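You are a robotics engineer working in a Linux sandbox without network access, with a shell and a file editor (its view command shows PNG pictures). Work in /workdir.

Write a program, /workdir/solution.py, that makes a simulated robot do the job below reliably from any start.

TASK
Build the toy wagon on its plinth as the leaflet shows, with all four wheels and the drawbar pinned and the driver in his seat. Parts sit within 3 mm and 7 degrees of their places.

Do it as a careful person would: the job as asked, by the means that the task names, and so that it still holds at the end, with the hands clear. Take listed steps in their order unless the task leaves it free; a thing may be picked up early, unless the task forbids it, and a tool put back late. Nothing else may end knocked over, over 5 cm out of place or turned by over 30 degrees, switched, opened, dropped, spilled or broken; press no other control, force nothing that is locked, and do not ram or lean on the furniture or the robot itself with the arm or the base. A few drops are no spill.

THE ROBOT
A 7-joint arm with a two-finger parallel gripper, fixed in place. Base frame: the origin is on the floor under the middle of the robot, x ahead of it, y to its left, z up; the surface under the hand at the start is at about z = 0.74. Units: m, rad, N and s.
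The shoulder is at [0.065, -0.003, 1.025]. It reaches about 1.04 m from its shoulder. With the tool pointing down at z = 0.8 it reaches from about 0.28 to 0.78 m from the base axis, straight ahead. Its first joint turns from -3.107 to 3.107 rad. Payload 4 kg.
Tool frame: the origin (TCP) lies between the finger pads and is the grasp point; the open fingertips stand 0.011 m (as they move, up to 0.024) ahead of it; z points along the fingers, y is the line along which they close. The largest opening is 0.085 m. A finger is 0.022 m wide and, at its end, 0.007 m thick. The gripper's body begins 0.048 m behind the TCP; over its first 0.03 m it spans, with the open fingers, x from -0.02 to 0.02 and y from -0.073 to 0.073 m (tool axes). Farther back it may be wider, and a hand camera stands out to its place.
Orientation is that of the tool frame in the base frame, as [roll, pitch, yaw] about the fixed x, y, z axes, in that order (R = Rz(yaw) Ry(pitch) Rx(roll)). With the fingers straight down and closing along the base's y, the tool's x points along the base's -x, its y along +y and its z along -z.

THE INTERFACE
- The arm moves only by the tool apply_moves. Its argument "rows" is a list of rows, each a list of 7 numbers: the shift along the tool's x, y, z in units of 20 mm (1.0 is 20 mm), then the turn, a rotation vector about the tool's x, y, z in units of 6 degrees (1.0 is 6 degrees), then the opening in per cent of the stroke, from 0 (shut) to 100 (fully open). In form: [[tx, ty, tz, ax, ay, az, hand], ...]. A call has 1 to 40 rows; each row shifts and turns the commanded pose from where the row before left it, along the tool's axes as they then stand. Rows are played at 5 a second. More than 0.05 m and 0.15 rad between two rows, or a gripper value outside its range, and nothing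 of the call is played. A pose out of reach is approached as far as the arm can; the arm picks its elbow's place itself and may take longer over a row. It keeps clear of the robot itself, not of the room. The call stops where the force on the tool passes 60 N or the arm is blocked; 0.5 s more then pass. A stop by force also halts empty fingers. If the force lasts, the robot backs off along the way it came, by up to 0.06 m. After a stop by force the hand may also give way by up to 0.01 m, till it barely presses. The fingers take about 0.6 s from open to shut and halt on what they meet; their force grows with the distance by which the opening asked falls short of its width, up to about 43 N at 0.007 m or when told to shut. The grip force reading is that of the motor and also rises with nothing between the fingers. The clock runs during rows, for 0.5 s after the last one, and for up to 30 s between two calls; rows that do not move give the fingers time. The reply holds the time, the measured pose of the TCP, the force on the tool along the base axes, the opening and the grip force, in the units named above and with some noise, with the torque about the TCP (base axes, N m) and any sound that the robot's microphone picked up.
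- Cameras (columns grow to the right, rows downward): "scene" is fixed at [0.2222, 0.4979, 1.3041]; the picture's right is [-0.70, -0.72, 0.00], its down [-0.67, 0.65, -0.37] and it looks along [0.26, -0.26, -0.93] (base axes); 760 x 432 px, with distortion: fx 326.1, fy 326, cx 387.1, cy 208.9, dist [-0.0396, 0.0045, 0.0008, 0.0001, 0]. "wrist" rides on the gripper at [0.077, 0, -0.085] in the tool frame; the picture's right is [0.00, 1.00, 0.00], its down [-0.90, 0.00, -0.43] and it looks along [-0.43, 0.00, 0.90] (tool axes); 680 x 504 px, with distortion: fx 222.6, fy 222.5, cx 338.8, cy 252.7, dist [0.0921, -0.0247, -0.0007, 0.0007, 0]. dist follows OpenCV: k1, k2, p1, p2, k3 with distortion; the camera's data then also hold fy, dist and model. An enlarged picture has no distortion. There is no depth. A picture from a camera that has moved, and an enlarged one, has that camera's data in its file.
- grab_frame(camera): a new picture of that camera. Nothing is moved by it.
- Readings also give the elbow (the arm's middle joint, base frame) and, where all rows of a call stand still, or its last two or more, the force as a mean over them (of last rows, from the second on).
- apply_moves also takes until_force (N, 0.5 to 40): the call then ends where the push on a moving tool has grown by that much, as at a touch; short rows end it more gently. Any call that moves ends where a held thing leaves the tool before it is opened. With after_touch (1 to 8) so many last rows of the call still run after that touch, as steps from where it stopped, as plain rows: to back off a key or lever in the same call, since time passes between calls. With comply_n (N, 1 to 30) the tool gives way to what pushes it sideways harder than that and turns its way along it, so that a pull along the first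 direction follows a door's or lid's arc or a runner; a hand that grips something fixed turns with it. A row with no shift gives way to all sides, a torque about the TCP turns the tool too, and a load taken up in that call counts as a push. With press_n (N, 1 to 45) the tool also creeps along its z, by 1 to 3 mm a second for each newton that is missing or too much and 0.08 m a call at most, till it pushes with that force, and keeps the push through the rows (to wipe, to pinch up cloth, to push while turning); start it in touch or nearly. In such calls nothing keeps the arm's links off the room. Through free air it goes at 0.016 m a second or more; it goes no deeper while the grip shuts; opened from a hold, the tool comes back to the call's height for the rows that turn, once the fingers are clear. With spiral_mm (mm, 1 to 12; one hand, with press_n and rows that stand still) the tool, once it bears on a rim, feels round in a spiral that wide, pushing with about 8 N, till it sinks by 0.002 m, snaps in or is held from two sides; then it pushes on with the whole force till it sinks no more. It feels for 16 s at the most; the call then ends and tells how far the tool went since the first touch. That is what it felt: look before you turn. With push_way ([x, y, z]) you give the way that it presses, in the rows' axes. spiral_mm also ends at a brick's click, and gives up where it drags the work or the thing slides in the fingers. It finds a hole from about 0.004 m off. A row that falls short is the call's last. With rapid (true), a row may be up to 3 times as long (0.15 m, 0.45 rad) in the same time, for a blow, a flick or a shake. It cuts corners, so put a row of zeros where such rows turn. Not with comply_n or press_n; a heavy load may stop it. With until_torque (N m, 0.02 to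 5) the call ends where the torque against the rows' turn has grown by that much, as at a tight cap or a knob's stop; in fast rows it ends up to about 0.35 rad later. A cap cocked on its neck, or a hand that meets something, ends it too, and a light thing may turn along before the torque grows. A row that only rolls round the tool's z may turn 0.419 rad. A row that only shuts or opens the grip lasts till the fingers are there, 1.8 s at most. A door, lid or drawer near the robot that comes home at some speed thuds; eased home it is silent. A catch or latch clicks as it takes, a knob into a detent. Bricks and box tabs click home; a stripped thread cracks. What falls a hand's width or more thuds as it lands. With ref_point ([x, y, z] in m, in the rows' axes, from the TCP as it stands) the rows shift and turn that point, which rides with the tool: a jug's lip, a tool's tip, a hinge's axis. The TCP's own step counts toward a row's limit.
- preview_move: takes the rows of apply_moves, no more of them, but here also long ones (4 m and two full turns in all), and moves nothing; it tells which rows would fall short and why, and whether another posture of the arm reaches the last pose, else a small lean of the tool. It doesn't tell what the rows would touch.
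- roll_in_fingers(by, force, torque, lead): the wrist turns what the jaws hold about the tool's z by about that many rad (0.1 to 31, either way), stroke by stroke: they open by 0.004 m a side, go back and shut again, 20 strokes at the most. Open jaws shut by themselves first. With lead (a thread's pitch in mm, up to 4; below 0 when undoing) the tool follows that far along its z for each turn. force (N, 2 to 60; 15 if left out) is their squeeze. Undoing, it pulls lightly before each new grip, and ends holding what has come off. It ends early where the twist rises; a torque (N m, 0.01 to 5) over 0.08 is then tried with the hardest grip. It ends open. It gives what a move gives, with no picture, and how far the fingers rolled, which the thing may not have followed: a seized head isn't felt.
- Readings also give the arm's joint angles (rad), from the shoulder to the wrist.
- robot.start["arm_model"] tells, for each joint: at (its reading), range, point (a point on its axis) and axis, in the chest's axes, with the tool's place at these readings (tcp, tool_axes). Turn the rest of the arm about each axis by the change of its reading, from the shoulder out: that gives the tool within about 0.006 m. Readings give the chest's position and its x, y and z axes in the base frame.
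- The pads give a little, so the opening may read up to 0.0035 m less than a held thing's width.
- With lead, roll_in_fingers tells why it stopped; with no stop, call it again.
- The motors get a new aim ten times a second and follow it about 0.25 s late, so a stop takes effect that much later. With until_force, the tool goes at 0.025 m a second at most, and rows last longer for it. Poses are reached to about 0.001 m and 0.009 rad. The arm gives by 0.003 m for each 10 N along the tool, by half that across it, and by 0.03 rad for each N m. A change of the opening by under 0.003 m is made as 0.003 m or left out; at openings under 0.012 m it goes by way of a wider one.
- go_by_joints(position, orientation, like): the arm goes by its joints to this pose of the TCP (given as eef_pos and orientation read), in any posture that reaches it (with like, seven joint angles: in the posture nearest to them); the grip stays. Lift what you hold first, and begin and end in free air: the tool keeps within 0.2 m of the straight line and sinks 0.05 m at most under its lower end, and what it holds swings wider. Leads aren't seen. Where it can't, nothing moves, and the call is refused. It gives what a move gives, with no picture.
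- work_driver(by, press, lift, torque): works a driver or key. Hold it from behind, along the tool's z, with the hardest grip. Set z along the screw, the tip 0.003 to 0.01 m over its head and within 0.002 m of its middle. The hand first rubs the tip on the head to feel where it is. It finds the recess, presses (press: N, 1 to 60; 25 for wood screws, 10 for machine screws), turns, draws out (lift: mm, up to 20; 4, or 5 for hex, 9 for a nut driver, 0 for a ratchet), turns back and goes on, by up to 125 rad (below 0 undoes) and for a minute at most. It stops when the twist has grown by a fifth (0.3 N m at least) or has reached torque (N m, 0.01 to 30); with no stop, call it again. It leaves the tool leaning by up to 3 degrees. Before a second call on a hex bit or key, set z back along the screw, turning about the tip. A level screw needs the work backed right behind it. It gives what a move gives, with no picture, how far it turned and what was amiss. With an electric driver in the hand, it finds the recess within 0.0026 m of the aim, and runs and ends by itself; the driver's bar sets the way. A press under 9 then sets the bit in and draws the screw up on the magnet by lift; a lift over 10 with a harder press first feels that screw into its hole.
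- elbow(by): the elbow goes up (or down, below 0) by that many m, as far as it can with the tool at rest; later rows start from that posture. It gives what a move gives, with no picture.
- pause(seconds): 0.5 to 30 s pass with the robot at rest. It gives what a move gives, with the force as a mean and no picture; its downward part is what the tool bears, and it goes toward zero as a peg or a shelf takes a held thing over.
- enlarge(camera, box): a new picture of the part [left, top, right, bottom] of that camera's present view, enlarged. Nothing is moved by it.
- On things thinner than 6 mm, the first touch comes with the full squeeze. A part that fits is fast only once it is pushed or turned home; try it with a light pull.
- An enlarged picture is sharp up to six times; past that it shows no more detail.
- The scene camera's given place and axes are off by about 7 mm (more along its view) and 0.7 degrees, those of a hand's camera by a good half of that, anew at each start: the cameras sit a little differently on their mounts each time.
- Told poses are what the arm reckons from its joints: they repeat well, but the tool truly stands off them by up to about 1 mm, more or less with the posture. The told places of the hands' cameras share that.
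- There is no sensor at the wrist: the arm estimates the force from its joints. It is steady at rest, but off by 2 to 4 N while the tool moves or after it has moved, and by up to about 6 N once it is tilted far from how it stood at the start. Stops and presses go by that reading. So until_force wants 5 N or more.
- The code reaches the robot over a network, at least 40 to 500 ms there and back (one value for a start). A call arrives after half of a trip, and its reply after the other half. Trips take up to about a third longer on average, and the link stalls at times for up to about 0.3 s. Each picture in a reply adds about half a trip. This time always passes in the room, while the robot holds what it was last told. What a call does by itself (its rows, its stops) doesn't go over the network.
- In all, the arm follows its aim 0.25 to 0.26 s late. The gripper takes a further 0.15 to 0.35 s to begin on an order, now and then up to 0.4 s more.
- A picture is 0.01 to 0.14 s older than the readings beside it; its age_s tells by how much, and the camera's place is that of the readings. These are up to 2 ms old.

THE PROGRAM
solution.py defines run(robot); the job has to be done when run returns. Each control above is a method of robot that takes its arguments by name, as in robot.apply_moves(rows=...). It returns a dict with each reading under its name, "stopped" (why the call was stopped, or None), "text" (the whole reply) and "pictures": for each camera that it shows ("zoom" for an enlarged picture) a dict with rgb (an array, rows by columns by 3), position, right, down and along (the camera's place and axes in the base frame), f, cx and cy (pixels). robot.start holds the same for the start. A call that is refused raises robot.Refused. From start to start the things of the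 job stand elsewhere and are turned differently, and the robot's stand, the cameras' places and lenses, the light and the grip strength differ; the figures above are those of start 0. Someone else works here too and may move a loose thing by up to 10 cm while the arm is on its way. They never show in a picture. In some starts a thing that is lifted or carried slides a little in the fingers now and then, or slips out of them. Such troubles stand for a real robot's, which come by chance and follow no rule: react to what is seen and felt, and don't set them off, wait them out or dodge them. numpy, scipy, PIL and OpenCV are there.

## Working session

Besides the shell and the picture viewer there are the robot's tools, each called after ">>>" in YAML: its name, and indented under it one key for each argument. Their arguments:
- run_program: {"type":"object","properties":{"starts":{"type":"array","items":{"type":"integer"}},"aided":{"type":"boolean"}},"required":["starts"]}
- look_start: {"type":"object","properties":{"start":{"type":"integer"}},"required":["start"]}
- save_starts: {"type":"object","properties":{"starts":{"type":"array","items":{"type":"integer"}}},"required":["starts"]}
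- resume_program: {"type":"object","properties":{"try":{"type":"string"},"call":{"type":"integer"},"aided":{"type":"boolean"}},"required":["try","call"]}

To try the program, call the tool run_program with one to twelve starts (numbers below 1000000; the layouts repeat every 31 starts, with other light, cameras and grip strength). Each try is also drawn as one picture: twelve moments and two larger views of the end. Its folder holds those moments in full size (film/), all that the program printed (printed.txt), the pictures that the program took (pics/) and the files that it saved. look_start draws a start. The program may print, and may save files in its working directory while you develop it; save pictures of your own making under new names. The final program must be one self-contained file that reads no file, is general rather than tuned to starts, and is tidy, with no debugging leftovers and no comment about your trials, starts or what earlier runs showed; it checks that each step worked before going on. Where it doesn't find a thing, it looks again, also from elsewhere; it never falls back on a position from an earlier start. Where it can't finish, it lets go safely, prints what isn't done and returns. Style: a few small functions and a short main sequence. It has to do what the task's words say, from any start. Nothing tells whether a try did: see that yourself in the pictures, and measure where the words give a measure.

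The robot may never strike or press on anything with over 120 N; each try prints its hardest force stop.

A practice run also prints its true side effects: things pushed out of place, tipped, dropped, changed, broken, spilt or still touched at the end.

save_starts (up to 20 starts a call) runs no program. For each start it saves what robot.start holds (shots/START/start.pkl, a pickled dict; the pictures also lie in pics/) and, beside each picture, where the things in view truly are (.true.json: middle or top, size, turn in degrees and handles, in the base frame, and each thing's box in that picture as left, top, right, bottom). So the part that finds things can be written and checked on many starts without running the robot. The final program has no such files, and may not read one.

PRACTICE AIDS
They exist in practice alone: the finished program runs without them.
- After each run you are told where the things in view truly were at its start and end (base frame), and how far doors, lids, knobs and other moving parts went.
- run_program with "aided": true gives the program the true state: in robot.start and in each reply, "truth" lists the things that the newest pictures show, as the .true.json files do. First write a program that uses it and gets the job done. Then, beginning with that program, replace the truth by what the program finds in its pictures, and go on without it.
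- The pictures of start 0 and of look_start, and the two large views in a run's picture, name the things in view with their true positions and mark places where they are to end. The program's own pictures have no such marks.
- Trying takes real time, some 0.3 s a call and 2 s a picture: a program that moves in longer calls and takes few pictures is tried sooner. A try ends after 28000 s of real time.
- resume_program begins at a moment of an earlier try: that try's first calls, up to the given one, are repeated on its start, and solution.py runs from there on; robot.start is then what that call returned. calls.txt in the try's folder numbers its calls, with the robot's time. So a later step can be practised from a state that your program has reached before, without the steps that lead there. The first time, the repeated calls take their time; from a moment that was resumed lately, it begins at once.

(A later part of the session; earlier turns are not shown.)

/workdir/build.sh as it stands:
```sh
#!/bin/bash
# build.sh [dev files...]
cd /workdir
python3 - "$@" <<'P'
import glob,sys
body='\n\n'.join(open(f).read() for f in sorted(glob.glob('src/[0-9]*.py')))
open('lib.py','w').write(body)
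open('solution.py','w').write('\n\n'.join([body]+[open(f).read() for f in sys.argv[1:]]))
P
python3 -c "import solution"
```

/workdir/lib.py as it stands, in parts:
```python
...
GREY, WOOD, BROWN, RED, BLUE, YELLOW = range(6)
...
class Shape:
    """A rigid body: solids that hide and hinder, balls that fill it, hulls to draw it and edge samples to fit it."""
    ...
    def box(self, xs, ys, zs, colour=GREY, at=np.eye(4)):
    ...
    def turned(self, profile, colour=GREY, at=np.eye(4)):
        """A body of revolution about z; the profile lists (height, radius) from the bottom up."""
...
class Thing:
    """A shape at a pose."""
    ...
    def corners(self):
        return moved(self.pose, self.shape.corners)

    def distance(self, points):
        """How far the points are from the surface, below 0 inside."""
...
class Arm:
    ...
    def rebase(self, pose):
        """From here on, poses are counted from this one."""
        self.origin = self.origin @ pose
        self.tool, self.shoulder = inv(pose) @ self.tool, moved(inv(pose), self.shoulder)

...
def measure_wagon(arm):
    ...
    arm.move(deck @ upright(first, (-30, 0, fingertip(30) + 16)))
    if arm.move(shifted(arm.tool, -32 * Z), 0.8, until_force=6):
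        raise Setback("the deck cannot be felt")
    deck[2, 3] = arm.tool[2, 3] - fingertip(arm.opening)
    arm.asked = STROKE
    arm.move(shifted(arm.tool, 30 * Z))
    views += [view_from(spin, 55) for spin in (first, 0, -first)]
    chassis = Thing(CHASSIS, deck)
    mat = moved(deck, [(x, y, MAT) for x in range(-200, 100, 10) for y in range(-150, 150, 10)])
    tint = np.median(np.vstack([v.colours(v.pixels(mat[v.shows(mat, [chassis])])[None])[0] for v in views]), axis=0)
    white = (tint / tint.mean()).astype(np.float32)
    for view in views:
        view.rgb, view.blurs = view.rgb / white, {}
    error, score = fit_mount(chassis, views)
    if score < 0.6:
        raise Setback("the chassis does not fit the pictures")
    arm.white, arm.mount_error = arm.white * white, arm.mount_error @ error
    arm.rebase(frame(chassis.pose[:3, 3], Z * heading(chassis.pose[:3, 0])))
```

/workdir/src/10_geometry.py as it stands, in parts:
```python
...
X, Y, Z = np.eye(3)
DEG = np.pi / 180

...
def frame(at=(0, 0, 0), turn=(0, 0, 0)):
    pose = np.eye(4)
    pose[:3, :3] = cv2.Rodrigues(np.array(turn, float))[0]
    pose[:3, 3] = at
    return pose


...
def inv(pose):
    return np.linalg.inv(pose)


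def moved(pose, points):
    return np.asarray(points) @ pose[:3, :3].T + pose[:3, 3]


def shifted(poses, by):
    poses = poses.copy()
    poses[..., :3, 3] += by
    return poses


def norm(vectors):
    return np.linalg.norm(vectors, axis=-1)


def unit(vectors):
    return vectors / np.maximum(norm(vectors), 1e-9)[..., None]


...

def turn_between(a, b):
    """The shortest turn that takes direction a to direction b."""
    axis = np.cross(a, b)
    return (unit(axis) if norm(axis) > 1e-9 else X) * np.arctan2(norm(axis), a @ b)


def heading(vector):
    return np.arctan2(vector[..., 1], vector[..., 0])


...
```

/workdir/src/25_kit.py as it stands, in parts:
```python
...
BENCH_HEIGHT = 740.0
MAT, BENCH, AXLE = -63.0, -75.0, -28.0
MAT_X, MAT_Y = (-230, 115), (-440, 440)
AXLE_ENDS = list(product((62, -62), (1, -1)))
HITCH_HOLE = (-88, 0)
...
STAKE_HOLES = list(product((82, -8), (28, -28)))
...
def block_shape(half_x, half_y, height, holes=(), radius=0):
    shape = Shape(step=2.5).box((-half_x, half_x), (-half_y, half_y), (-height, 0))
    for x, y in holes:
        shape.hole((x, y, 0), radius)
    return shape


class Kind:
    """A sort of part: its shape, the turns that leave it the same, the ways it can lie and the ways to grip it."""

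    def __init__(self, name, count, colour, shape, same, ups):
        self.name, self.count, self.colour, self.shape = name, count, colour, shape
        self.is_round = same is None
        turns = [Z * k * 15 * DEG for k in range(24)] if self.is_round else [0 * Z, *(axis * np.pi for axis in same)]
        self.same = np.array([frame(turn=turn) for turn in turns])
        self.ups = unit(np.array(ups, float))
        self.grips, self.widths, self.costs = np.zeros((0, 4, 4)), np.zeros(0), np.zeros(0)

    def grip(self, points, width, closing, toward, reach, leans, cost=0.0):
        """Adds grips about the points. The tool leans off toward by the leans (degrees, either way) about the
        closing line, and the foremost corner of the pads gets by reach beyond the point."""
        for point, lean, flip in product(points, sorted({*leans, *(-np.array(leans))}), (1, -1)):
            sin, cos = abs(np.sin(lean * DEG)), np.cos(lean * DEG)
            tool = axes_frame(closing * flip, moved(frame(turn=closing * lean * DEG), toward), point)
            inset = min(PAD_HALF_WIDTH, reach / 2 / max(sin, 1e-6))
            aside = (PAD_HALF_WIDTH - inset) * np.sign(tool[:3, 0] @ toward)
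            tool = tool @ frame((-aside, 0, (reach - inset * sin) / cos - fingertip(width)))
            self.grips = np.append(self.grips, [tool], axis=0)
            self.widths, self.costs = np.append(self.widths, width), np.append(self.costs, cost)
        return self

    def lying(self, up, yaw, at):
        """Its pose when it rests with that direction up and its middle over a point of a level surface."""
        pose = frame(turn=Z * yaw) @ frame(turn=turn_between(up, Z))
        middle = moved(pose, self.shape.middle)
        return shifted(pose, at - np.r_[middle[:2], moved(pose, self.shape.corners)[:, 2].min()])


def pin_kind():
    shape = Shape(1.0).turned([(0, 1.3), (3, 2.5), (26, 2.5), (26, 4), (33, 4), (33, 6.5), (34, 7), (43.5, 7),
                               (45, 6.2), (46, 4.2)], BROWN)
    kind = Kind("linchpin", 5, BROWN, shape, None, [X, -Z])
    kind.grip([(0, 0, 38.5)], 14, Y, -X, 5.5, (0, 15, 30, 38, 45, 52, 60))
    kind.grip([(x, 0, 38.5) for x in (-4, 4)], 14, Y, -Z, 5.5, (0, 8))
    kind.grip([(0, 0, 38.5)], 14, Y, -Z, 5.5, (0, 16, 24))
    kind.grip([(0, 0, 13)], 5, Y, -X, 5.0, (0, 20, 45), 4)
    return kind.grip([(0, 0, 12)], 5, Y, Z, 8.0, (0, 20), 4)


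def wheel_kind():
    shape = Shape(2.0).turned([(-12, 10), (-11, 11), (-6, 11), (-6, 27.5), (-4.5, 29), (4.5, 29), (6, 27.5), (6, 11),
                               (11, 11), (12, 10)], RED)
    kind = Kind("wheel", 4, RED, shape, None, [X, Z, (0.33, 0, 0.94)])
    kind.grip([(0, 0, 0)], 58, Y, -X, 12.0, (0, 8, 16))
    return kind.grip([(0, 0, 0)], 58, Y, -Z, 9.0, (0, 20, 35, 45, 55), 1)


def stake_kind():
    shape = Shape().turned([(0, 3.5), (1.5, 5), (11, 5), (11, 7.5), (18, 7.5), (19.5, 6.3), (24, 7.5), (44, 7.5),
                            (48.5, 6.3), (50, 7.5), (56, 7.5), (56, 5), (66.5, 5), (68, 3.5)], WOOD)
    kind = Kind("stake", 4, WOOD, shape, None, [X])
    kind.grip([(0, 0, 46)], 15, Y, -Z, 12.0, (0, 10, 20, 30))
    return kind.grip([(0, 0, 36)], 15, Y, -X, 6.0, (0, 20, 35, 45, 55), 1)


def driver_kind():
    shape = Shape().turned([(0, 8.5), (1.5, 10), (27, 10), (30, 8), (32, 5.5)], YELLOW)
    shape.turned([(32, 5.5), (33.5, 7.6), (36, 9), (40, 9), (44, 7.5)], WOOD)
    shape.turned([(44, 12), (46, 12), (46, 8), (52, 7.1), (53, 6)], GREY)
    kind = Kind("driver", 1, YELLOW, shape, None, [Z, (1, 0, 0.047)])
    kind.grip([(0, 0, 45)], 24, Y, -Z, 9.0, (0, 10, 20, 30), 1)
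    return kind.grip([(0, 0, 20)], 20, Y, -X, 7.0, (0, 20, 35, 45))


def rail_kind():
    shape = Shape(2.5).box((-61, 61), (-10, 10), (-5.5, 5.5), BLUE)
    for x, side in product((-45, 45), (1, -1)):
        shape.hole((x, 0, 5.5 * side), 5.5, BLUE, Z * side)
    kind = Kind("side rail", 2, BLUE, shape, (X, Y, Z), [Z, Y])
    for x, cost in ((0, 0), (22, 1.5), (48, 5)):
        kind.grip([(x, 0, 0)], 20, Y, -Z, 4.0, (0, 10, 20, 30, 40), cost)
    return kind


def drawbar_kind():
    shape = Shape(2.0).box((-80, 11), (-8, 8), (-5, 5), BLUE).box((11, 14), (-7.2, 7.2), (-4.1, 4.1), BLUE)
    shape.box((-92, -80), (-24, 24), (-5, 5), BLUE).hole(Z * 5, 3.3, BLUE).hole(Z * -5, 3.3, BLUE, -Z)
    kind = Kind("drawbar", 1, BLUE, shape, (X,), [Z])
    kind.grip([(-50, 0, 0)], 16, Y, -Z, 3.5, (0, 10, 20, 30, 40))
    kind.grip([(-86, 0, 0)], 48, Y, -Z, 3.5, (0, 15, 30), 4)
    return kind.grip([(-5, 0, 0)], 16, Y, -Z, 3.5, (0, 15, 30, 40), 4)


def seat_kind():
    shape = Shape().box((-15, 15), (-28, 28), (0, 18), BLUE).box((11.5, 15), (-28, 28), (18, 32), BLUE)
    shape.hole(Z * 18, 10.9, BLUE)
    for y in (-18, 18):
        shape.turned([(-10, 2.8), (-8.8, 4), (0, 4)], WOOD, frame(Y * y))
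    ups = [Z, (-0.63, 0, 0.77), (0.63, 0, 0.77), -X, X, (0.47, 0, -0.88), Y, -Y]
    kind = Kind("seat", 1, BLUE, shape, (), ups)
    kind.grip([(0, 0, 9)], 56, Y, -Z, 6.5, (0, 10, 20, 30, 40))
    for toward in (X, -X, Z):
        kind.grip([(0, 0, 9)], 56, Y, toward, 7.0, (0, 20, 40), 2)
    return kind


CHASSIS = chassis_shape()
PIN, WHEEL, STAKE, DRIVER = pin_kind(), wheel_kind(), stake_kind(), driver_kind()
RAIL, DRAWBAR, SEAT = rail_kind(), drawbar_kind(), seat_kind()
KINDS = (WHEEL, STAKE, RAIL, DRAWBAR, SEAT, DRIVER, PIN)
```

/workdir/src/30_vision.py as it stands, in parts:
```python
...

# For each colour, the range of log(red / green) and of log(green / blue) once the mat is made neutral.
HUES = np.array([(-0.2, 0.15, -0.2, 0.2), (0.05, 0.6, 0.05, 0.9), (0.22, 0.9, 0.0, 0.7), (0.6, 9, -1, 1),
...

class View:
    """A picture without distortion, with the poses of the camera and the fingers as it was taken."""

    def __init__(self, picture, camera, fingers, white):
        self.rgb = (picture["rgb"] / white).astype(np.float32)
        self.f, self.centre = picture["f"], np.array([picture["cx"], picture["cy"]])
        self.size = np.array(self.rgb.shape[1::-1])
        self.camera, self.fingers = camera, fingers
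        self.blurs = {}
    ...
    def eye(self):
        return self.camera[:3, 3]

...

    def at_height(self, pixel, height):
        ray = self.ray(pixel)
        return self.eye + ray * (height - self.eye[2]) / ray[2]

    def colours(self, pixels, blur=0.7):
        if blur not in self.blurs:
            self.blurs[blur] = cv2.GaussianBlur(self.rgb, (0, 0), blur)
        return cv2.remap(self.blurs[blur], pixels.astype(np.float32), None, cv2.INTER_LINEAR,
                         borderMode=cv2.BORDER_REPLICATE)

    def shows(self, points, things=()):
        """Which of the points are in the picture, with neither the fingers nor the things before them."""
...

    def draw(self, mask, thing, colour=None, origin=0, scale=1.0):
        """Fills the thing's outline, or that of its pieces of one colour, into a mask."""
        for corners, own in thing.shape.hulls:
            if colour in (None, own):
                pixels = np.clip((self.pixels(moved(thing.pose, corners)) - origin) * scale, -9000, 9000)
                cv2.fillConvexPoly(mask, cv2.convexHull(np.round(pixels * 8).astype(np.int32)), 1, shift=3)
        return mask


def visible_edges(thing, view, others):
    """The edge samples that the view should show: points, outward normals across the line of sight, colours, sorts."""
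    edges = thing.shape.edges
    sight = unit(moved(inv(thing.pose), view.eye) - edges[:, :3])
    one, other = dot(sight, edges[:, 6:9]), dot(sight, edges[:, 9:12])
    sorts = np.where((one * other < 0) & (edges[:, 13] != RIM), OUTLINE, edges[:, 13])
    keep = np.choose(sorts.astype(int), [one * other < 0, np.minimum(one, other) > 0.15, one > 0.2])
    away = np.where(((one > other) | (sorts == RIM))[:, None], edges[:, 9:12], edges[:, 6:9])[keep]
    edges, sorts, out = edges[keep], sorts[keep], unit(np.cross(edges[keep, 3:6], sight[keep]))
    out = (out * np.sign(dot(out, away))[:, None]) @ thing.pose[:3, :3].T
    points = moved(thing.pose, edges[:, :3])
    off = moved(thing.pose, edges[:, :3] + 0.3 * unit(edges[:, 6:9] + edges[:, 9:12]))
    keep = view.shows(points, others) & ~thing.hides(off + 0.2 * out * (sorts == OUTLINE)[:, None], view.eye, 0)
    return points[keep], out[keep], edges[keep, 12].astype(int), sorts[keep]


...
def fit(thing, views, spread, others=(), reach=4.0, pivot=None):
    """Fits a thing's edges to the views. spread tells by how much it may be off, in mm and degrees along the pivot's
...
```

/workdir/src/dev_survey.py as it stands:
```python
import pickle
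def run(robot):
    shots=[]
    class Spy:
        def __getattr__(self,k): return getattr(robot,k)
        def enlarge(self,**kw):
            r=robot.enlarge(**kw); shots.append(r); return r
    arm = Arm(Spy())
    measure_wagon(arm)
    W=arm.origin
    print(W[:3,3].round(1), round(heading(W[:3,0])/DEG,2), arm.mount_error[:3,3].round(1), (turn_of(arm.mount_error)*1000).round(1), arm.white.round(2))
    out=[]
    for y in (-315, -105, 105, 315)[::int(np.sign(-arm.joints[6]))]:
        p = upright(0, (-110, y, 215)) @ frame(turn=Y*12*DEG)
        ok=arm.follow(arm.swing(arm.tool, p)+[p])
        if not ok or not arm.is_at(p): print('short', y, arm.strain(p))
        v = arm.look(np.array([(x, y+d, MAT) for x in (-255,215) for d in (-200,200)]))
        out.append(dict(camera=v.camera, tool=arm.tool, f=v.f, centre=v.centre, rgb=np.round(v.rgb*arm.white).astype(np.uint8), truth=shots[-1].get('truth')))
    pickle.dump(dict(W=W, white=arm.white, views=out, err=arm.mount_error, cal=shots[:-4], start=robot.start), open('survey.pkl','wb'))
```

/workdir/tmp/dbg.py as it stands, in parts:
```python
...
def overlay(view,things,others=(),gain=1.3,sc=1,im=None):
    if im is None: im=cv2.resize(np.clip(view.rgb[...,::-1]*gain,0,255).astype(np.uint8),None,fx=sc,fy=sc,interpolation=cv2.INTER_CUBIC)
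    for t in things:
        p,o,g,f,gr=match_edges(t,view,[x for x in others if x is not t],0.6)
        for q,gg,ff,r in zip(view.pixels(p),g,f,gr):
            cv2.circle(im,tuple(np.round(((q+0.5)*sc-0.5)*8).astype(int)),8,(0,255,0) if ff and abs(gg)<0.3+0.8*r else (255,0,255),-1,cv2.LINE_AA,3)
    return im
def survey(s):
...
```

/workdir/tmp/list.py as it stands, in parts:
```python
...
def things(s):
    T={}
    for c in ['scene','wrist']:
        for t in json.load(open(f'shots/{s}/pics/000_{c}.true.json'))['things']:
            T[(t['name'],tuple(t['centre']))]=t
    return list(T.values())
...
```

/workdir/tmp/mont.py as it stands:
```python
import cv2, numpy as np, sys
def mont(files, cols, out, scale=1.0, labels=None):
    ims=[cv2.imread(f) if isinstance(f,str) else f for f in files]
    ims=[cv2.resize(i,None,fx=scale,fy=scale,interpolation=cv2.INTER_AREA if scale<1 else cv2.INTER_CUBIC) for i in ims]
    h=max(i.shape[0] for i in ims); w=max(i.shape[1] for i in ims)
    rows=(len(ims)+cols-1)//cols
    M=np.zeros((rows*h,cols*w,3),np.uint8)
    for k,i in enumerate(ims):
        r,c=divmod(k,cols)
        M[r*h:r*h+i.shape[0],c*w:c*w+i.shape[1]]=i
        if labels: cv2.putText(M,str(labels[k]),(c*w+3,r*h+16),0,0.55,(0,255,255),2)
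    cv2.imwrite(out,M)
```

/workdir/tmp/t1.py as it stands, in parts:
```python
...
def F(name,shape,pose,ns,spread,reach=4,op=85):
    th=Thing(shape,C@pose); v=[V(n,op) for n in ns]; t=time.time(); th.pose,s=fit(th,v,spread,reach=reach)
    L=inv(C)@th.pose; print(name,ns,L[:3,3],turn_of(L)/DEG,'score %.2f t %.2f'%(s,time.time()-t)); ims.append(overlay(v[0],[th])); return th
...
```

```bash
cd /workdir
python3 - <<'E'
p='src/30_vision.py'; s=open(p).read()
a=s.index('# For each colour'); b=s.index('class View')
s=s[:a]+'''# For each colour, the ranges of its warmth, log(r / b), and its redness, log(r b / g g), once the jig is made neutral.
HUES = np.array([(-0.2, 0.2, -0.2, 0.2), (0.22, 0.95, -0.35, 0.15), (0.24, 1.0, -0.03, 0.27), (0.5, 9, 0.4, 9),
                 (-9, -0.36, -0.5, 0.5), (0.8, 9, -9, -0.4)])


def likeness(rgb, colour):
    """From 0 to 1, how much the pixels look like the colour."""
    logs, hues = np.log(rgb + 5), HUES[colour]
    warmth, redness = logs @ np.float32([1, 0, -1]), logs @ np.float32([1, -2, 1])
    inside = np.minimum(np.minimum(warmth - hues[..., 0], hues[..., 1] - warmth),
                        np.minimum(redness - hues[..., 2], hues[..., 3] - redness))
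    return np.clip(0.5 + inside / 0.14, 0, 1)


'''+s[b:]
s=s.replace('''    def colours(self, pixels, blur=0.7):
        if blur not in self.blurs:
            self.blurs[blur] = cv2.GaussianBlur(self.rgb, (0, 0), blur)
        return cv2.remap(self.blurs[blur], pixels.astype(np.float32), None, cv2.INTER_LINEAR,''','''    def blurred(self, blur):
        if blur not in self.blurs:
            self.blurs[blur] = cv2.GaussianBlur(self.rgb, (0, 0), blur)
        return self.blurs[blur]

    def colours(self, pixels, blur=0.7):
        return cv2.remap(self.blurred(blur), pixels.astype(np.float32), None, cv2.INTER_LINEAR,''')
s=s.replace('''    def at_height(self, pixel, height):
        ray = self.ray(pixel)
        return self.eye + ray * (height - self.eye[2]) / ray[2]
''','''    def at_height(self, pixel, height):
        ray = self.ray(pixel)
        return self.eye + ray * (height - self.eye[2]) / min(ray[2], -0.01)

    def grain(self, point):
        """How long a pixel is at the point."""
        return max((point - self.eye) @ self.camera[:3, 2], 1) / self.f
''')
a=s.index('    def draw('); b=s.index('def visible_edges')
s=s[:a]+'''    def draw(self, mask, thing, colours=None, origin=0, scale=1.0):
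        """Paints a thing into a mask: 1 where it shows one of the colours (any, if none is given), else 0."""
        pieces = [(moved(inv(self.camera) @ thing.pose, corners), own) for corners, own in thing.shape.hulls]
        for local, own in sorted(pieces, key=lambda piece: -norm(piece[0].mean(axis=0))):
            ahead, behind = local[local[:, 2] > 5][:, None], local[local[:, 2] <= 5]
            cuts = ahead + (behind - ahead) * (ahead[..., 2:] - 5) / (ahead[..., 2:] - behind[:, 2:])
            local = np.hstack([ahead, cuts]).reshape(-1, 3)
            if len(local):
                pixels = (self.centre + self.f * local[:, :2] / local[:, 2:] - origin) * scale
                outline = cv2.convexHull(np.round(pixels * 8).astype(np.int32))
                cv2.fillConvexPoly(mask, outline, int(colours is None or own in colours), shift=3)
        return mask


'''+s[b:]
open(p,'w').write(s)

p='src/25_kit.py'; s=open(p).read()
s=s.replace('MAT, BENCH, AXLE = -63.0, -75.0, -28.0\nMAT_X, MAT_Y = (-230, 115), (-440, 440)','BOARD, BENCH, AXLE = -63.0, -75.0, -28.0\nBOARD_X, BOARD_Y = (-230, 115), (-440, 440)')
a=s.index('class Kind:'); b=s.index('    def grip(')
s=s[:a]+'''class Kind:
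    """A sort of part: its shape, the turns that leave it the same, the ways it can lie and the ways to grip it."""

    def __init__(self, name, count, colour, shape, ups, flips=(), is_round=False):
        self.name, self.count, self.colour, self.shape, self.is_round = name, count, colour, shape, is_round
        self.flips = np.array([frame(), *(frame(turn=axis * np.pi) for axis in flips)])
        spins = [frame(turn=Z * angle * DEG) for angle in range(0, 360, 15 if is_round else 360)]
        self.same = np.array([flip @ spin for flip in self.flips for spin in spins])
        self.ups = unit(np.array(ups, float))
        self.grips, self.widths, self.costs = np.zeros((0, 4, 4)), np.zeros(0), np.zeros(0)

'''+s[b:]
s=s.replace('''        return shifted(pose, at - np.r_[middle[:2], moved(pose, self.shape.corners)[:, 2].min()])
''','''        return shifted(pose, at - np.r_[middle[:2], moved(pose, self.shape.corners)[:, 2].min()])

    def aligned(self, target, pose):
        """Of the poses that are as good as the target, the one that is turned least from pose."""
        options = target @ self.flips
        if self.is_round:
            options = [frame(target[:3, 3], turn_between(pose[:3, 2], option[:3, 2])) @ shifted(pose, -pose[:3, 3])
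                       for option in options]
        return min(options, key=lambda option: angle_between(option, pose))
''')
s=s.replace('Kind("linchpin", 5, BROWN, shape, None, [X, -Z])','Kind("linchpin", 5, BROWN, shape, [X, -Z, (1, 0, 0.145), (1, 0, -0.4), (1, 0, -1)], is_round=True)')
s=s.replace('Kind("wheel", 4, RED, shape, None, [X, Z, (0.33, 0, 0.94)])','Kind("wheel", 4, RED, shape, [Z, X, (0.33, 0, 0.94)], [X], is_round=True)')
s=s.replace('Kind("stake", 4, WOOD, shape, None, [X])','Kind("stake", 4, WOOD, shape, [X], is_round=True)')
s=s.replace('Kind("driver", 1, YELLOW, shape, None, [Z, (1, 0, 0.047)])','Kind("driver", 1, YELLOW, shape, [Z, (1, 0, 0.047)], is_round=True)')
s=s.replace('Kind("side rail", 2, BLUE, shape, (X, Y, Z), [Z, Y])','Kind("side rail", 2, BLUE, shape, [Z, Y], [X, Y, Z])')
s=s.replace('Kind("drawbar", 1, BLUE, shape, (X,), [Z])','Kind("drawbar", 1, BLUE, shape, [Z], [X])')
s=s.replace('Kind("seat", 1, BLUE, shape, (), ups)','Kind("seat", 1, BLUE, shape, ups)')
s+='''

class Part(Thing):
    def __init__(self, kind, pose):
        super().__init__(kind.shape, pose)
        self.kind = kind


class Slot:
    """Where a part sits in a host. out is the shift that just frees it; it may be let go by drop short of its seat."""

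    def __init__(self, kind, host, local, out, drop=0.0):
        self.kind, self.host, self.local, self.drop = kind, host, local, drop
        self.way, self.depth = unit(out), norm(out)

    @property
    def pose(self):
        return self.host.pose @ self.local

    def offset(self, part):
        """How far a part is out along the slot, how far aside of it, and by how much it is turned."""
        shift = part.pose[:3, 3] - self.pose[:3, 3]
        turn = angle_between(self.kind.aligned(self.pose, part.pose), part.pose)
        return shift @ self.way, norm(np.cross(shift, self.way)), turn

    def holds(self, part):
        out, aside, turn = self.offset(part)
        return part.kind is self.kind and -5 < out < self.depth and aside < 4 and turn < 15 * DEG
'''
open(p,'w').write(s)

p='src/10_geometry.py'; s=open(p).read()
s=s.replace('''def turn_between(a, b):
    """The shortest turn that takes direction a to direction b."""
    axis = np.cross(a, b)
    return (unit(axis) if norm(axis) > 1e-9 else X) * np.arctan2(norm(axis), a @ b)
''','''def angle_between(one, other):
    return np.arccos(np.clip((np.sum(one[:3, :3] * other[:3, :3]) - 1) / 2, -1, 1))


def turn_between(a, b):
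    """The shortest turn that takes direction a to direction b."""
    axis = np.cross(a, b)
    return unit(axis if norm(axis) > 1e-8 else np.cross(a, (0.1, 0.9, 0.3))) * np.arctan2(norm(axis), a @ b)
''')
open(p,'w').write(s)
p='src/50_bench.py'; s=open(p).read()
s=s.replace('mat = moved(deck, [(x, y, MAT)','board = moved(deck, [(x, y, BOARD)').replace('''    tint = np.median(np.vstack([v.colours(v.pixels(mat[v.shows(mat, [chassis])])[None])[0] for v in views]), axis=0)''','''    tint = np.median(np.hstack([v.colours(v.pixels(board[v.shows(board, [chassis])])[None]) for v in views])[0], axis=0)''')
open(p,'w').write(s)
E
git init -q . 2>/dev/null; mv src/50_bench.py src/45_wagon.py
cat > src/50_bench.py <<'E'
# ---------------------------------------------------------------- what is where

FREE, LEVEL = (6, 6, 6, 12, 12, 12), (5, 5, 0.2, 0.3, 0.3, 10)  # spreads of a part at any pose, and of one at rest
STEADY = (1.5, 1.5, 0.8, 0.05, 0.05, 0.4)  # the spread of the chassis and the jig
SURE = 0.55  # the share of a part's edges that has to be seen


def outline_guesses(kind, view, evidence, pixel, level):
    """For each way that the kind can lie, the pose whose outline takes in most evidence around the pixel."""
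    middle = view.at_height(pixel, level + 6)
    scale = 56 * view.grain(middle) / norm(np.ptp(kind.shape.corners, axis=0))
    window = cv2.warpAffine(evidence, np.c_[np.eye(2) * scale, 64 - pixel * scale], (128, 128))
    for up in kind.ups:
        trials = []
        for yaw in range(0, 360, 360 if kind.is_round and up[0] == 0 else 8):
            thing = Thing(kind.shape, kind.lying(up, yaw * DEG, middle - 6 * Z))
            stamp = view.draw(np.zeros((88, 88), np.float32), thing, [kind.colour], pixel - 44 / scale, scale)
            _, merit, _, spot = cv2.minMaxLoc(cv2.matchTemplate(window, stamp, cv2.TM_CCORR))
            shift = view.at_height(pixel + (np.array(spot) - 20) / scale, level + 6) - middle
            trials.append((merit / scale ** 2, Part(kind, shifted(thing.pose, shift))))
        yield max(trials, key=lambda trial: trial[0])


class Bench:
    """The jig around the chassis, the parts that have been seen, and the places where they belong."""

    def __init__(self):
        self.chassis = chassis = Thing(CHASSIS, frame())
        self.leaflet = Thing(Shape(100).box((-4, 30), (62, 500), (0, 330)), frame((133, 0, BENCH), Y * 25 * DEG))
        self.floors = [Thing(Shape(100).box(xs, ys, (-thickness, 0)), frame(Z * top)) for xs, ys, top, thickness in (
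            ((-96, 96), (-36, 36), 0, 1), (BOARD_X, BOARD_Y, BOARD, 60), ((-255, 400), (-620, 620), BENCH, 200))]
        self.fixtures = [chassis, self.leaflet, Thing(block_shape(73, 43, 23), frame(Z * -40))]
        self.parts, self.holders = [], []
        for x, y in product((-50, 40), (-195, 195)):
            self.add_holder(WHEEL, (x, y, -51), (32, 16), [(0, 0)], 0, frame(Z * 19, X * np.pi / 2), 11)
        self.add_holder(STAKE, (-17.5, 322.5, -48), (39, 39), list(product((-22.5, 22.5), repeat=2)), 5.6,
                        frame(Z * -11), 11, 3)
        self.add_holder(PIN, (-130, 305, -34), (13.6, 55.5), [(0, -40), (0, 0), (0, 40)], 3.1, frame(Z * -26), 26, 8)
        self.add_holder(PIN, (-130, -285, -34), (13.6, 35.5), [(0, -20), (0, 20)], 3.1, frame(Z * -26), 26, 8)
        self.add_holder(SEAT, (-160, -152, -52), (12, 29), [(0, 0)], 0, frame(), 10, 3)
        self.places = [
            *(Slot(WHEEL, chassis, frame((x, side * 60.5, AXLE), X * np.pi / 2), Y * side * 39.5)
              for x, side in AXLE_ENDS),
            *(Slot(PIN, chassis, frame((x, side * 77.5, AXLE - 20)), Z * 26) for x, side in AXLE_ENDS),
            Slot(DRAWBAR, chassis, frame((*HITCH_HOLE, -21.6)), X * -26),
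            Slot(PIN, chassis, frame((*HITCH_HOLE, -26)), Z * 26),
            *(Slot(STAKE, chassis, frame((*hole, -11)), Z * 11) for hole in STAKE_HOLES),
            *(Slot(RAIL, chassis, frame((37, y, 50.5)), Z * 12) for y in (28, -28)),
            Slot(SEAT, chassis, frame((-52, 0, 0)), Z * 10),
            Slot(DRIVER, chassis, frame((-52, 0, 5)), Z * 13)]

    def add_holder(self, kind, top, half, holes, radius, seat, depth, drop=0):
        block = Thing(block_shape(*half, top[2] - BOARD, holes if radius else (), radius), frame(top))
        self.fixtures.append(block)
        self.holders += [Slot(kind, block, shifted(seat, (*hole, 0)), Z * depth, drop) for hole in holes]

    def others(self, *left_out):
        return [thing for thing in self.fixtures + self.parts if thing not in left_out]

    def slot_of(self, part):
        return next((slot for slot in self.places + self.holders if slot.holds(part)), None)

    def part_in(self, slot):
        return next((part for part in self.parts if slot.holds(part)), None)

    def missing(self):
        return [kind for kind in KINDS if sum(part.kind is kind for part in self.parts) < kind.count]

    def evidence(self, view, colour):
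        """1 where the view shows the colour and nothing known accounts for it, 0 where it can't tell, else -1."""
        covered, owned = np.zeros((2, *view.rgb.shape[:2]), np.uint8)
        for thing in (*self.others(), view.fingers):
            view.draw(covered, thing)
        if colour in (WOOD, BROWN):
            view.draw(view.draw(owned, self.chassis), self.floors[0], ())
        alike = (WOOD, BROWN, RED, YELLOW) if colour in (WOOD, BROWN) else (colour,)
        for thing in (self.leaflet, view.fingers, *(part for part in self.parts if part.kind.colour in alike)):
            view.draw(owned, thing)
        rim = 2 * round(1 + view.f / 250) + 1
        evidence = np.maximum(2 * likeness(view.blurred(1.0), colour) - 1, covered - 1.0)
        return np.float32(evidence * (cv2.dilate(owned, np.ones((rim, rim), np.uint8)) == 0))

    def blobs(self, view, evidence):
        """The middles of the patches of evidence that are about as large as a part, with the levels under them."""
        patches = cv2.morphologyEx(np.uint8(evidence > 0.2), cv2.MORPH_OPEN, np.ones((3, 3), np.uint8))
        _, _, stats, centres = cv2.connectedComponentsWithStats(patches)
        for area, pixel in sorted(zip(stats[1:, 4], centres[1:]), key=lambda patch: -patch[0])[:12]:
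            points = [view.at_height(pixel, floor.pose[2, 3] + 6) for floor in self.floors]
            levels = [floor.pose[2, 3] for floor, point in zip(self.floors, points) if floor.distance(point[None]) < 20]
            if self.floors[1].distance(points[1][None] - 36 * Z) < -20:
                levels.remove(BENCH)
            if levels and 70 < area * view.grain(points[1]) ** 2 < 12000:
                yield pixel, levels

    def identify(self, kinds, views, view, evidence, pixel, levels):
        """The part that explains a patch best, with its score."""
        guesses = [guess for kind, level in product(kinds, levels)
                   for guess in outline_guesses(kind, view, evidence, pixel, level)]
        guesses.sort(key=lambda guess: -guess[0])
        best = (0, 0, None)
        for merit, part in guesses[:6]:
            if merit > 0.7 * guesses[0][0]:
                score = self.measure(part, views)
                best = max(best, (score * merit, score, part), key=lambda entry: entry[0])
        return best[:0:-1]

    def measure(self, part, views):
        """Fits a loose part to views from several places, level with what it lies on if that fits too."""
        others = self.others(part)
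        part.pose, score = fit(part, views, FREE, others, reach=5)
        rested = self.rested(part)
        if rested is not None:
            pose, level_score = fit(Thing(part.shape, rested), views, LEVEL, others, reach=2)
            if level_score > 0.8 * score:
                part.pose, score = pose, max(score, level_score)
        return score

    def rested(self, part):
        """The part's pose set right onto a floor, or None if it doesn't seem to rest on one."""
        up, kind = part.pose[2, :3], part.kind
        turns = [frame(turn=Z * heading(up) * kind.is_round) @ flip for flip in kind.flips]
        nearest = max(np.vstack([moved(turn, kind.ups) for turn in turns]), key=up.dot)
        pose = frame(part.middle, turn_between(part.pose[:3, :3] @ nearest, Z)) @ shifted(part.pose, -part.middle)
        foot = Thing(part.shape, pose).corners[:, 2].min()
        level = min((floor.pose[2, 3] for floor in self.floors), key=lambda top: abs(top - foot))
        return shifted(pose, Z * (level - foot)) if nearest @ up > np.cos(7 * DEG) and abs(level - foot) < 3 else None

    def discover(self, views):
        """Looks in the views for the parts that are missing: in the holders first, then anywhere."""
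        for slot in self.holders:
            if slot.kind in self.missing() and not self.part_in(slot):
                part = Part(slot.kind, slot.pose)
                part.pose, score = fit(part, views, (2, 2, 2, 1, 1, 1), self.others(slot.host), reach=2.5)
                self.parts += [part] * bool(score > 0.45)
        for colour, view in product((RED, BLUE, YELLOW, BROWN, WOOD), views):
            tried = []
            while kinds := [kind for kind in self.missing() if kind.colour == colour]:
                evidence = self.evidence(view, colour)
                fresh = [blob for blob in self.blobs(view, evidence) if all(norm(blob[0] - old) > 3 for old in tried)]
                if not fresh:
                    break
                tried.append(fresh[0][0])
                part, score = self.identify(kinds, views, view, evidence, *fresh[0])
                if DEBUG: print('   blob', colour, fresh[0], part and (part.kind.name, part.middle.round(1), part.pose[2, :3].round(2)), round(score, 2))
                self.parts += [part] * bool(score > SURE)
E
sed -i 's/^DEG = np.pi \/ 180/DEG = np.pi \/ 180\nDEBUG = True/' src/10_geometry.py
./build.sh
cat > tmp/t5.py <<'E'
import sys; sys.path.insert(0,'tmp')
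from dbg import *
lib.DEBUG=len(sys.argv)>1
ims=[]
for s in map(int,sys.argv[1:]) if len(sys.argv)>1 else (0,1,3,4,11,14,16,23):
    d,V,T=survey(s); t=time.time()
    b=Bench(); b.discover(V)
    print(s,round(time.time()-t,1),len(b.parts),'missing',[k.name for k in b.missing()])
    for p in b.parts:
        c=[(norm(q-p.middle),q,t['tilt']) for n,q,t in T if p.kind.name.split()[-1] in n]
        e=min(c,key=lambda a:a[0]) if c else (99,0,0)
        if e[0]>1.8: print('    ',p.kind.name,p.middle,p.pose[2,:3],e if e[0]<30 else '?')
    ims+=[overlay(v,b.parts,b.others()) for v in V]
mont(ims[:16],4,'tmp/a.png',0.72)
E
python3 tmp/t5.py 0 11
```

```text
   blob 4 (array([ 34.39, 415.98]), [np.float64(-63.0)]) ('seat', array([-163.2,   -6.4,  -41.8]), array([ 0., -0.,  1.])) 0.9
   blob 4 (array([148.58, 373.4 ]), [np.float64(-63.0)]) ('side rail', array([-127.4, -116.6,  -57.6]), array([0., 0., 1.])) 0.97
   blob 4 (array([138.2 , 461.06]), [np.float64(-63.0), np.float64(-75.0)]) ('side rail', array([-221.5, -113.3,  -57.5]), array([-0., -0.,  1.])) 0.96
   blob 4 (array([111.37, 441.56]), [np.float64(-63.0)]) ('drawbar', array([-194.4,  347.7,  -58. ]), array([ 0., -0.,  1.])) 0.69
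   blob 5 (array([434.8 , 194.66]), [np.float64(-63.0)]) ('driver', array([  42.8, -402.9,  -36.6]), array([0., 0., 1.])) 0.87
   blob 2 (array([671.35,  39.72]), [np.float64(-75.0)]) ('linchpin', array([ 163.6, -588.5,  -55.1]), array([ 0.7 , -0.08, -0.71])) 0.5
   blob 2 (array([258.07, 265.98]), [np.float64(-63.0)]) ('linchpin', array([ -16.4, -240.9,  -56.2]), array([ 1.  ,  0.01, -0.  ])) 0.87
   blob 2 (array([313.04, 290.25]), [np.float64(-63.0)]) ('linchpin', array([ -47.9, -292.5,  -56.2]), array([1.  , 0.09, 0.  ])) 0.92
   blob 2 (array([660.86, 135.78]), [np.float64(-75.0)]) ('linchpin', array([  90.3, -620.3,  -69.6]), array([ 0.94, -0.  ,  0.34])) 0.57
   blob 2 (array([657.12, 232.88]), [np.float64(-75.0)]) ('linchpin', array([  17.5, -615. ,  -61. ]), array([ 0.93, -0.04, -0.37])) 0.5
   blob 2 (array([648.59, 294.56]), [np.float64(-75.0)]) ('linchpin', array([ -40.2, -617.8,  -61. ]), array([ 0.93, -0.  , -0.37])) 0.5
   blob 2 (array([ 55.  , 150.63]), [np.float64(-63.0)]) ('linchpin', array([ 78.2, 144.4, -55.9]), array([ 1.  , -0.03,  0.  ])) 0.91
   blob 2 (array([ 43.22, 186.41]), [np.float64(-63.0)]) ('linchpin', array([ 47.4, 385.2, -56. ]), array([ 1.  , -0.02,  0.  ])) 0.96
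0 9.1 18 missing []
     driver [  42.82 -402.93  -36.6 ] [0. 0. 1.] ?
     linchpin [  90.34 -620.28  -69.59] [ 0.94 -0.    0.34] ?
   blob 4 (array([128.6 , 308.64]), [np.float64(-63.0)]) ('side rail', array([ -60.9, -104.6,  -57.3]), array([0., 0., 1.])) 0.86
   blob 4 (array([439.07, 228.67]), [np.float64(-63.0)]) ('seat', array([  13.8, -402.6,  -42. ]), array([0., 0., 1.])) 0.77
   blob 4 (array([384.34, 404.52]), [np.float64(-63.0)]) ('side rail', array([-157.1, -360.5,  -57.7]), array([-0.,  0.,  1.])) 0.88
   blob 4 (array([125.26, 451.33]), [np.float64(-63.0), np.float64(-75.0)]) ('drawbar', array([-208. ,  121.5,  -58.1]), array([ 0., -0.,  1.])) 0.68
   blob 5 (array([664.75, 169.98]), [np.float64(-75.0)]) ('driver', array([  73.9, -626.5,  -48.5]), array([ 0., -0.,  1.])) 0.39
   blob 5 (array([140.59, 165.99]), [np.float64(-63.0)]) ('driver', array([  69.3, -133.6,  -36.4]), array([-0.,  0.,  1.])) 0.54
   blob 5 (array([371.92, 167.63]), [np.float64(-63.0)]) ('driver', array([  69.3, -133.6,  -36.4]), array([-0.,  0.,  1.])) 0.54
   blob 5 (array([605.03, 164.24]), [np.float64(-63.0)]) ('driver', array([  69.3, -133.6,  -36.4]), array([-0.,  0.,  1.])) 0.54
   blob 2 (array([667.32,  44.13]), [np.float64(-75.0)]) ('linchpin', array([ 168.4, -611. ,  -68.1]), array([ 1.  , -0.01, -0.  ])) 0.51
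   blob 2 (array([142.06, 455.63]), [np.float64(-63.0), np.float64(-75.0)]) ('linchpin', array([-225. ,  -86.9,  -60.1]), array([ 1.  ,  0.02, -0.06])) 0.69
   blob 2 (array([667.19, 223.19]), [np.float64(-75.0)]) ('linchpin', array([  23.4, -622.7,  -51.6]), array([ 0.75,  0.03, -0.66])) 0.57
   blob 2 (array([ 39.75, 490.25]), [np.float64(-75.0)]) ('linchpin', array([-275. ,   39.8,  -80.2]), array([ 0.84,  0.  , -0.55])) 0.34
   blob 2 (array([ 11.25, 482.25]), [np.float64(-63.0), np.float64(-75.0)]) ('linchpin', array([-253.7,   53.3,  -60.9]), array([ 0.93,  0.08, -0.37])) 0.22
   blob 2 (array([659.46, 204.88]), [np.float64(-75.0)]) ('linchpin', array([  30. , -628.9,  -61. ]), array([ 0.93, -0.02, -0.37])) 0.61
   blob 2 (array([ 53.89, 496.61]), [np.float64(-75.0)]) ('linchpin', array([-275.8,   37.2,  -79.3]), array([ 1.  , -0.01,  0.01])) 0.25
   blob 2 (array([364.31, 473.46]), [np.float64(-63.0), np.float64(-75.0)]) ('linchpin', array([-229.1, -131. ,  -61. ]), array([ 0.93,  0.  , -0.37])) 0.71
   blob 2 (array([ 63.21, 150.06]), [np.float64(-63.0)]) ('linchpin', array([ 75.5, 356.5, -56. ]), array([0.99, 0.11, 0.  ])) 0.94
11 11.1 17 missing ['driver']
     wheel [ -51.04 -194.57  -32.64] [-0.  1.  0.] (np.float64(1.9181546495752553), array([ -52.56, -195.6 ,  -32.05]), 90)
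     wheel [  38.68 -194.54  -32.09] [0. 1. 0.] (np.float64(2.0648317393876647), array([  37.31, -196.09,  -32.05]), 90)
     stake [-38.39 344.55 -23.75] [0.   0.01 1.  ] (np.float64(2.4331120363193417), array([-37.64, 344.74, -26.05]), 0)
     seat [  13.81 -402.63  -42.  ] [0. 0. 1.] (np.float64(2.2009957647414895), array([  11.81, -403.54,  -42.05]), 0)
     side rail [-157.07 -360.55  -57.7 ] [-0.  0.  1.] (np.float64(2.5410097023192555), array([-159.48, -359.83,  -58.05]), 0)
     linchpin [-225.01  -86.86  -60.1 ] [ 1.    0.02 -0.06] (np.float64(5.871033549810614), array([-221.71,  -89.55,  -56.05]), 90)
     linchpin [  23.36 -622.7   -51.62] [ 0.75  0.03 -0.66] ?
     linchpin [  29.96 -628.94  -60.98] [ 0.93 -0.02 -0.37] ?
     linchpin [-229.08 -131.01  -61.04] [ 0.93  0.   -0.37] (np.float64(2.2616384727189685), array([-230.95, -130.19,  -60.05]), 114)
```

```bash
cd /workdir && cat > tmp/t6.py <<'E'
import sys; sys.path.insert(0,'tmp')
from dbg import *
ims=[]
for s,c,col in ((11,(69,-133,-36),YELLOW),(11,(-225,-105,-58),BROWN),(11,(-208,121,-58),BLUE),(11,(-228,365,-58),BROWN),(14,(-238,-115,-52),BROWN),(1,(-70,435,-58),BLUE)):
    d,V,T=survey(s); b=Bench()
    c=np.array(c,float)
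    for v in sorted(V,key=lambda v:norm(v.eye-c))[:2]:
        p=v.pixels(c); M=np.c_[np.eye(2)*4,200-4*p]
        ims.append(cv2.warpAffine(np.clip(v.rgb[...,::-1]*1.5,0,255).astype(np.uint8),M,(400,400),flags=cv2.INTER_CUBIC))
        e=np.uint8(127.5*(1+b.evidence(v,col)))
        ims.append(cv2.warpAffine(np.dstack([e]*3),M,(400,400)))
mont(ims,8,'tmp/a.png',0.6)
E
python3 tmp/t6.py
```

```text
(no output)
```

View /workdir/tmp/a.png

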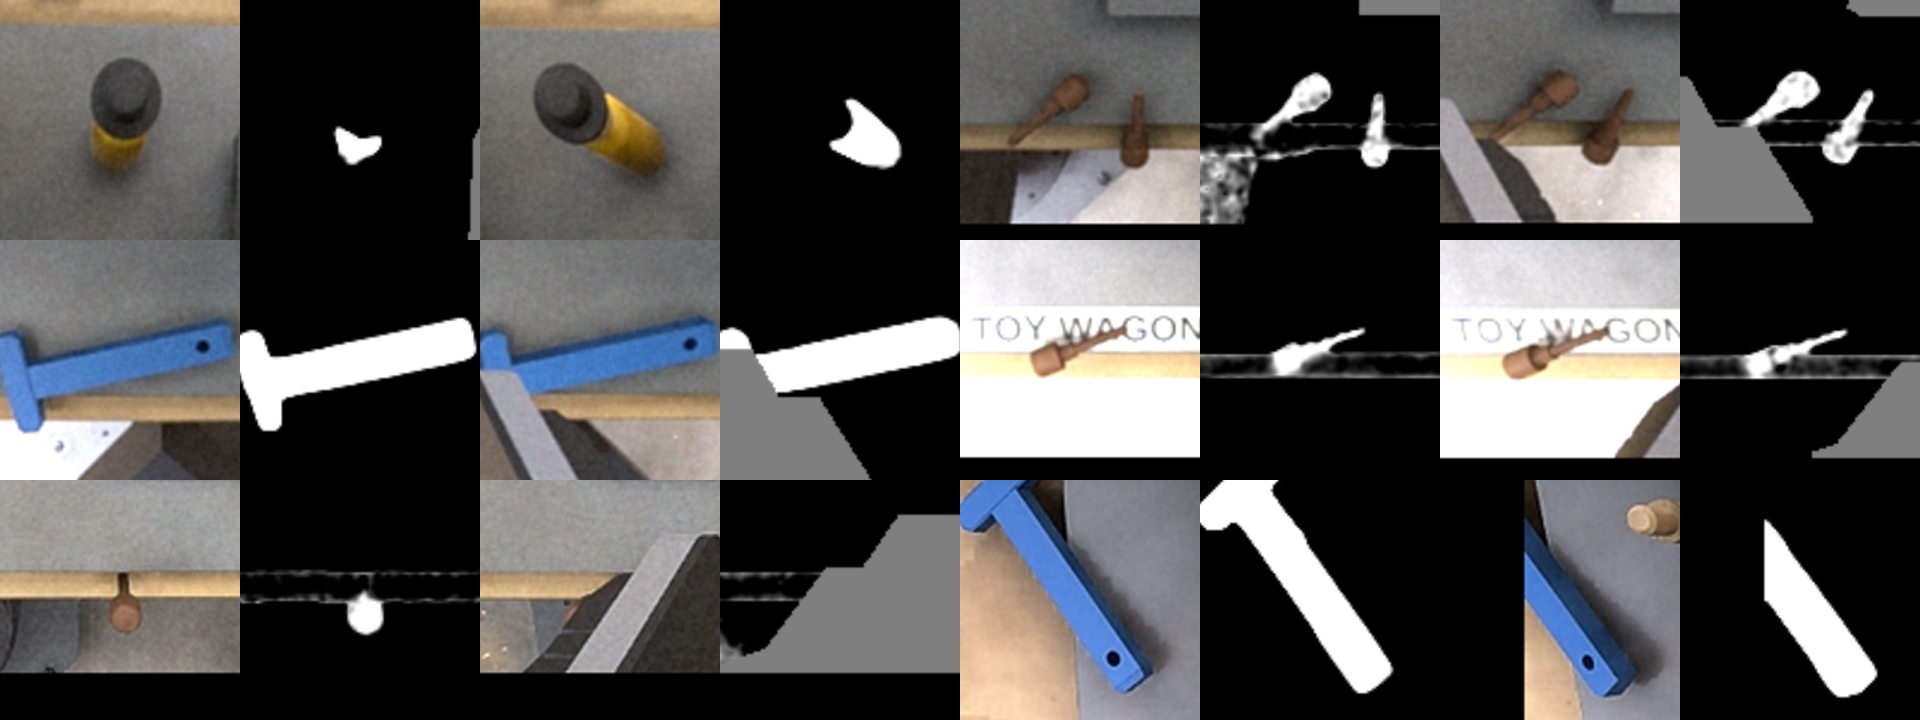

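```bash
cd /workdir && python3 - <<'E'
import sys,json,collections; sys.path.insert(0,'tmp')
from list import things
for s in range(31):
    for t in things(s):
        if 'pin' in t['name'] and t['tilt']!=90: print(s,t['tilt'],t['centre'][2],t['foot_top_z'])
print({t['name']:t['size'] for t in things(28)})
E
ls data/m20 | head -70 | tr '\n' ' '; sed -n 1,40p tmp/t1.py
```

```text
3 82 0.757 [0.746, 0.769]
5 130 0.759 [0.737, 0.781]
11 114 0.755 [0.738, 0.771]
13 133 0.759 [0.738, 0.781]
14 0 0.763 [0.74, 0.786]
15 0 0.763 [0.74, 0.786]
19 82 0.757 [0.746, 0.769]
21 0 0.763 [0.74, 0.786]
23 82 0.757 [0.746, 0.769]
30 110 0.754 [0.738, 0.77]
{'wooden linchpin': [0.014, 0.014, 0.046], 'wagon wheel': [0.058, 0.058, 0.024], 'turned stake': [0.015, 0.015, 0.068], 'side rail': [0.02, 0.122, 0.011], 'drawbar': [0.048, 0.106, 0.01], 'wagon seat': [0.056, 0.03, 0.042], 'toy driver': [0.024, 0.024, 0.053], 'wagon chassis': [0.176, 0.2, 0.04]}
000_scene.json 000_scene.png 000_wrist.json 000_wrist.png 002_zoom.json 002_zoom.png 005_zoom.json 005_zoom.png 007_zoom.json 007_zoom.png 010_zoom.json 010_zoom.png 014_zoom.json 014_zoom.png 015_zoom.json 015_zoom.png 020_zoom.json 020_zoom.png 024_zoom.json 024_zoom.png 029_zoom.json 029_zoom.png 033_zoom.json 033_zoom.png 038_zoom.json 038_zoom.png 039_zoom.json 039_zoom.png 040_zoom.json 040_zoom.png 041_zoom.json 041_zoom.png 048_zoom.json 048_zoom.png 054_zoom.json 054_zoom.png 060_zoom.json 060_zoom.png 061_zoom.json 061_zoom.png 062_zoom.json 062_zoom.png 066_zoom.json 066_zoom.png 067_zoom.json 067_zoom.png 073_zoom.json 073_zoom.png 074_zoom.json 074_zoom.png 078_zoom.json 078_zoom.png 079_zoom.json 079_zoom.png 086_zoom.json 086_zoom.png 087_zoom.json 087_zoom.png 088_zoom.json 088_zoom.png 148_zoom.json 148_zoom.png from dbg import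 *
MOUNT=np.eye(4); MOUNT[:3,:3]=np.array([[0,1,0],[-0.9026,0,-0.4303],[-0.4303,0,0.9026]]).T; MOUNT[:3,3]=(77,0,-85)
ERR=np.eye(4)
def V(n,op=85):
    c=loadpic(f'data/m20/{n:03d}_zoom.png'); cam=frame(c['position']*1000); cam[:3,:3]=np.column_stack([c['right'],c['down'],c['along']])
    return View(c,cam@ERR,Thing(finger_shape(op),cam@inv(MOUNT)),np.array([1.02,1,0.86]))
vs=[V(n) for n in (2,5,7,10)]
t=time.time(); P=spot_deck(vs[1],815); print(P[:3,3],time.time()-t)
ch=Thing(chassis_shape(),P); ch.pose[2,3]=815
t=time.time(); ERR,s=fit_mount(ch,vs); print(ERR[:3,3],turn_of(ERR)*1000,s,ch.pose[:3,3],turn_of(ch.pose)/DEG,time.time()-t)
C=frame(ch.pose[:3,3],Z*heading(ch.pose[:3,0]))
ims=[]
def F(name,shape,pose,ns,spread,reach=4,op=85):
    th=Thing(shape,C@pose); v=[V(n,op) for n in ns]; t=time.time(); th.pose,s=fit(th,v,spread,reach=reach)
    L=inv(C)@th.pose; print(name,ns,L[:3,3],turn_of(L)/DEG,'score %.2f t %.2f'%(s,time.time()-t)); ims.append(overlay(v[0],[th])); return th
if __name__=='__main__':
  fl=(5,5,5,3,3,10)
  for n in (14,15,20,86): F('ch',ch.shape,frame(),[n],(2,2,2,.1,.1,.1),2)
  F('wheel',WHEEL.shape,frame((-50,-195,-32),X*np.pi/2),[29,24],fl)
  F('pin',PIN.shape,PIN.lying(X,33*DEG,np.array([62,-134,MAT]))@frame(),[33],fl)
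  F('pin',PIN.shape,PIN.lying(X,213*DEG,np.array([62,-134,MAT]))@frame(),[33],fl)
  F('rail',RAIL.shape,frame((-181,-85,-57.5),Z*10*DEG),[40,54],fl)
  F('seat',SEAT.shape,frame((-175,-10,-53),Z*189*DEG),[41,54,87],fl)
  F('driver',DRIVER.shape,frame((-163,-306,-63)),[48,54],fl)
  F('drawbar',DRAWBAR.shape,frame((-183.4,272.4,-58),Z*86*DEG),[60,61,66],fl)
  F('stake',STAKE.shape,frame((-40.6,344.7,-60)),[78,73],fl)
  F('seatblock',block_shape(14,32,14,[(0,18),(0,-18)],4.5),frame((-160,-155,-49)),[38,40],(5,5,5,.1,.1,1))
  F('rblock',block_shape(14,35,28,[(0,20),(0,-20)],3),frame((-130,-285,-35)),[39,48],(5,5,5,.1,.1,1))
  F('lblock',block_shape(14,55,28,[(0,40),(0,0),(0,-40)],3),frame((-130,305,-35)),[62,67],(5,5,5,.1,.1,1))
  F('sblock',block_shape(39,39,14),frame((-18,322.5,-49)),[73],(5,5,.1,.1,.1,1))
  mont([ims[i] for i in (0,2,4,8,9,12)],3,'tmp/a.png',0.9)
  pickle.dump(ims,open('tmp/ims.pkl','wb'))
```

```bash
cd /workdir && sed -i 's/\bMAT\b/BOARD/g' tmp/t1.py tmp/t3.py src/dev_survey.py && cat > tmp/t7.py <<'E'
import sys; sys.path.insert(0,'tmp')
from t1 import *
fl=(5,5,5,3,3,10)
for ns in ([60,61,66],[61,66,60],[66,60,61]): F('drawbar',DRAWBAR.shape,frame((-183.4,272.4,-58),Z*86*DEG),ns,fl)
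F('driver',DRIVER.shape,frame((-163,-306,-63)),[48,54],fl)
for ns in ([41,54,87],[87,41,54]): F('seat',SEAT.shape,frame((-175,-10,-53),Z*189*DEG),ns,fl)
mont(ims,3,'tmp/a.png',0.95)
E
python3 tmp/t7.py
```

```text
[457.42 390.62 812.67] 0.29995131492614746
[ 0.02  2.4  -1.76] [-5.13  0.36  0.58] 0.9747967479674797 [459.24 389.12 815.  ] [ 0.06 -0.05 47.74] 0.28371357917785645
drawbar [60, 61, 66] [-182.71  273.46  -57.95] [ 0.33 -0.64 85.86] score 0.74 t 0.05
drawbar [61, 66, 60] [-182.71  273.46  -57.95] [ 0.33 -0.64 85.86] score 0.74 t 0.05
drawbar [66, 60, 61] [-182.71  273.46  -57.95] [ 0.33 -0.64 85.86] score 0.74 t 0.05
driver [48, 54] [-163.19 -304.78  -62.69] [ 0.09 -0.15 -1.2 ] score 0.64 t 0.05
seat [41, 54, 87] [-174.98   -9.61  -52.68] [   0.56   -0.1  -170.97] score 0.89 t 0.07
seat [87, 41, 54] [-174.98   -9.61  -52.68] [   0.56   -0.1  -170.97] score 0.89 t 0.07
```

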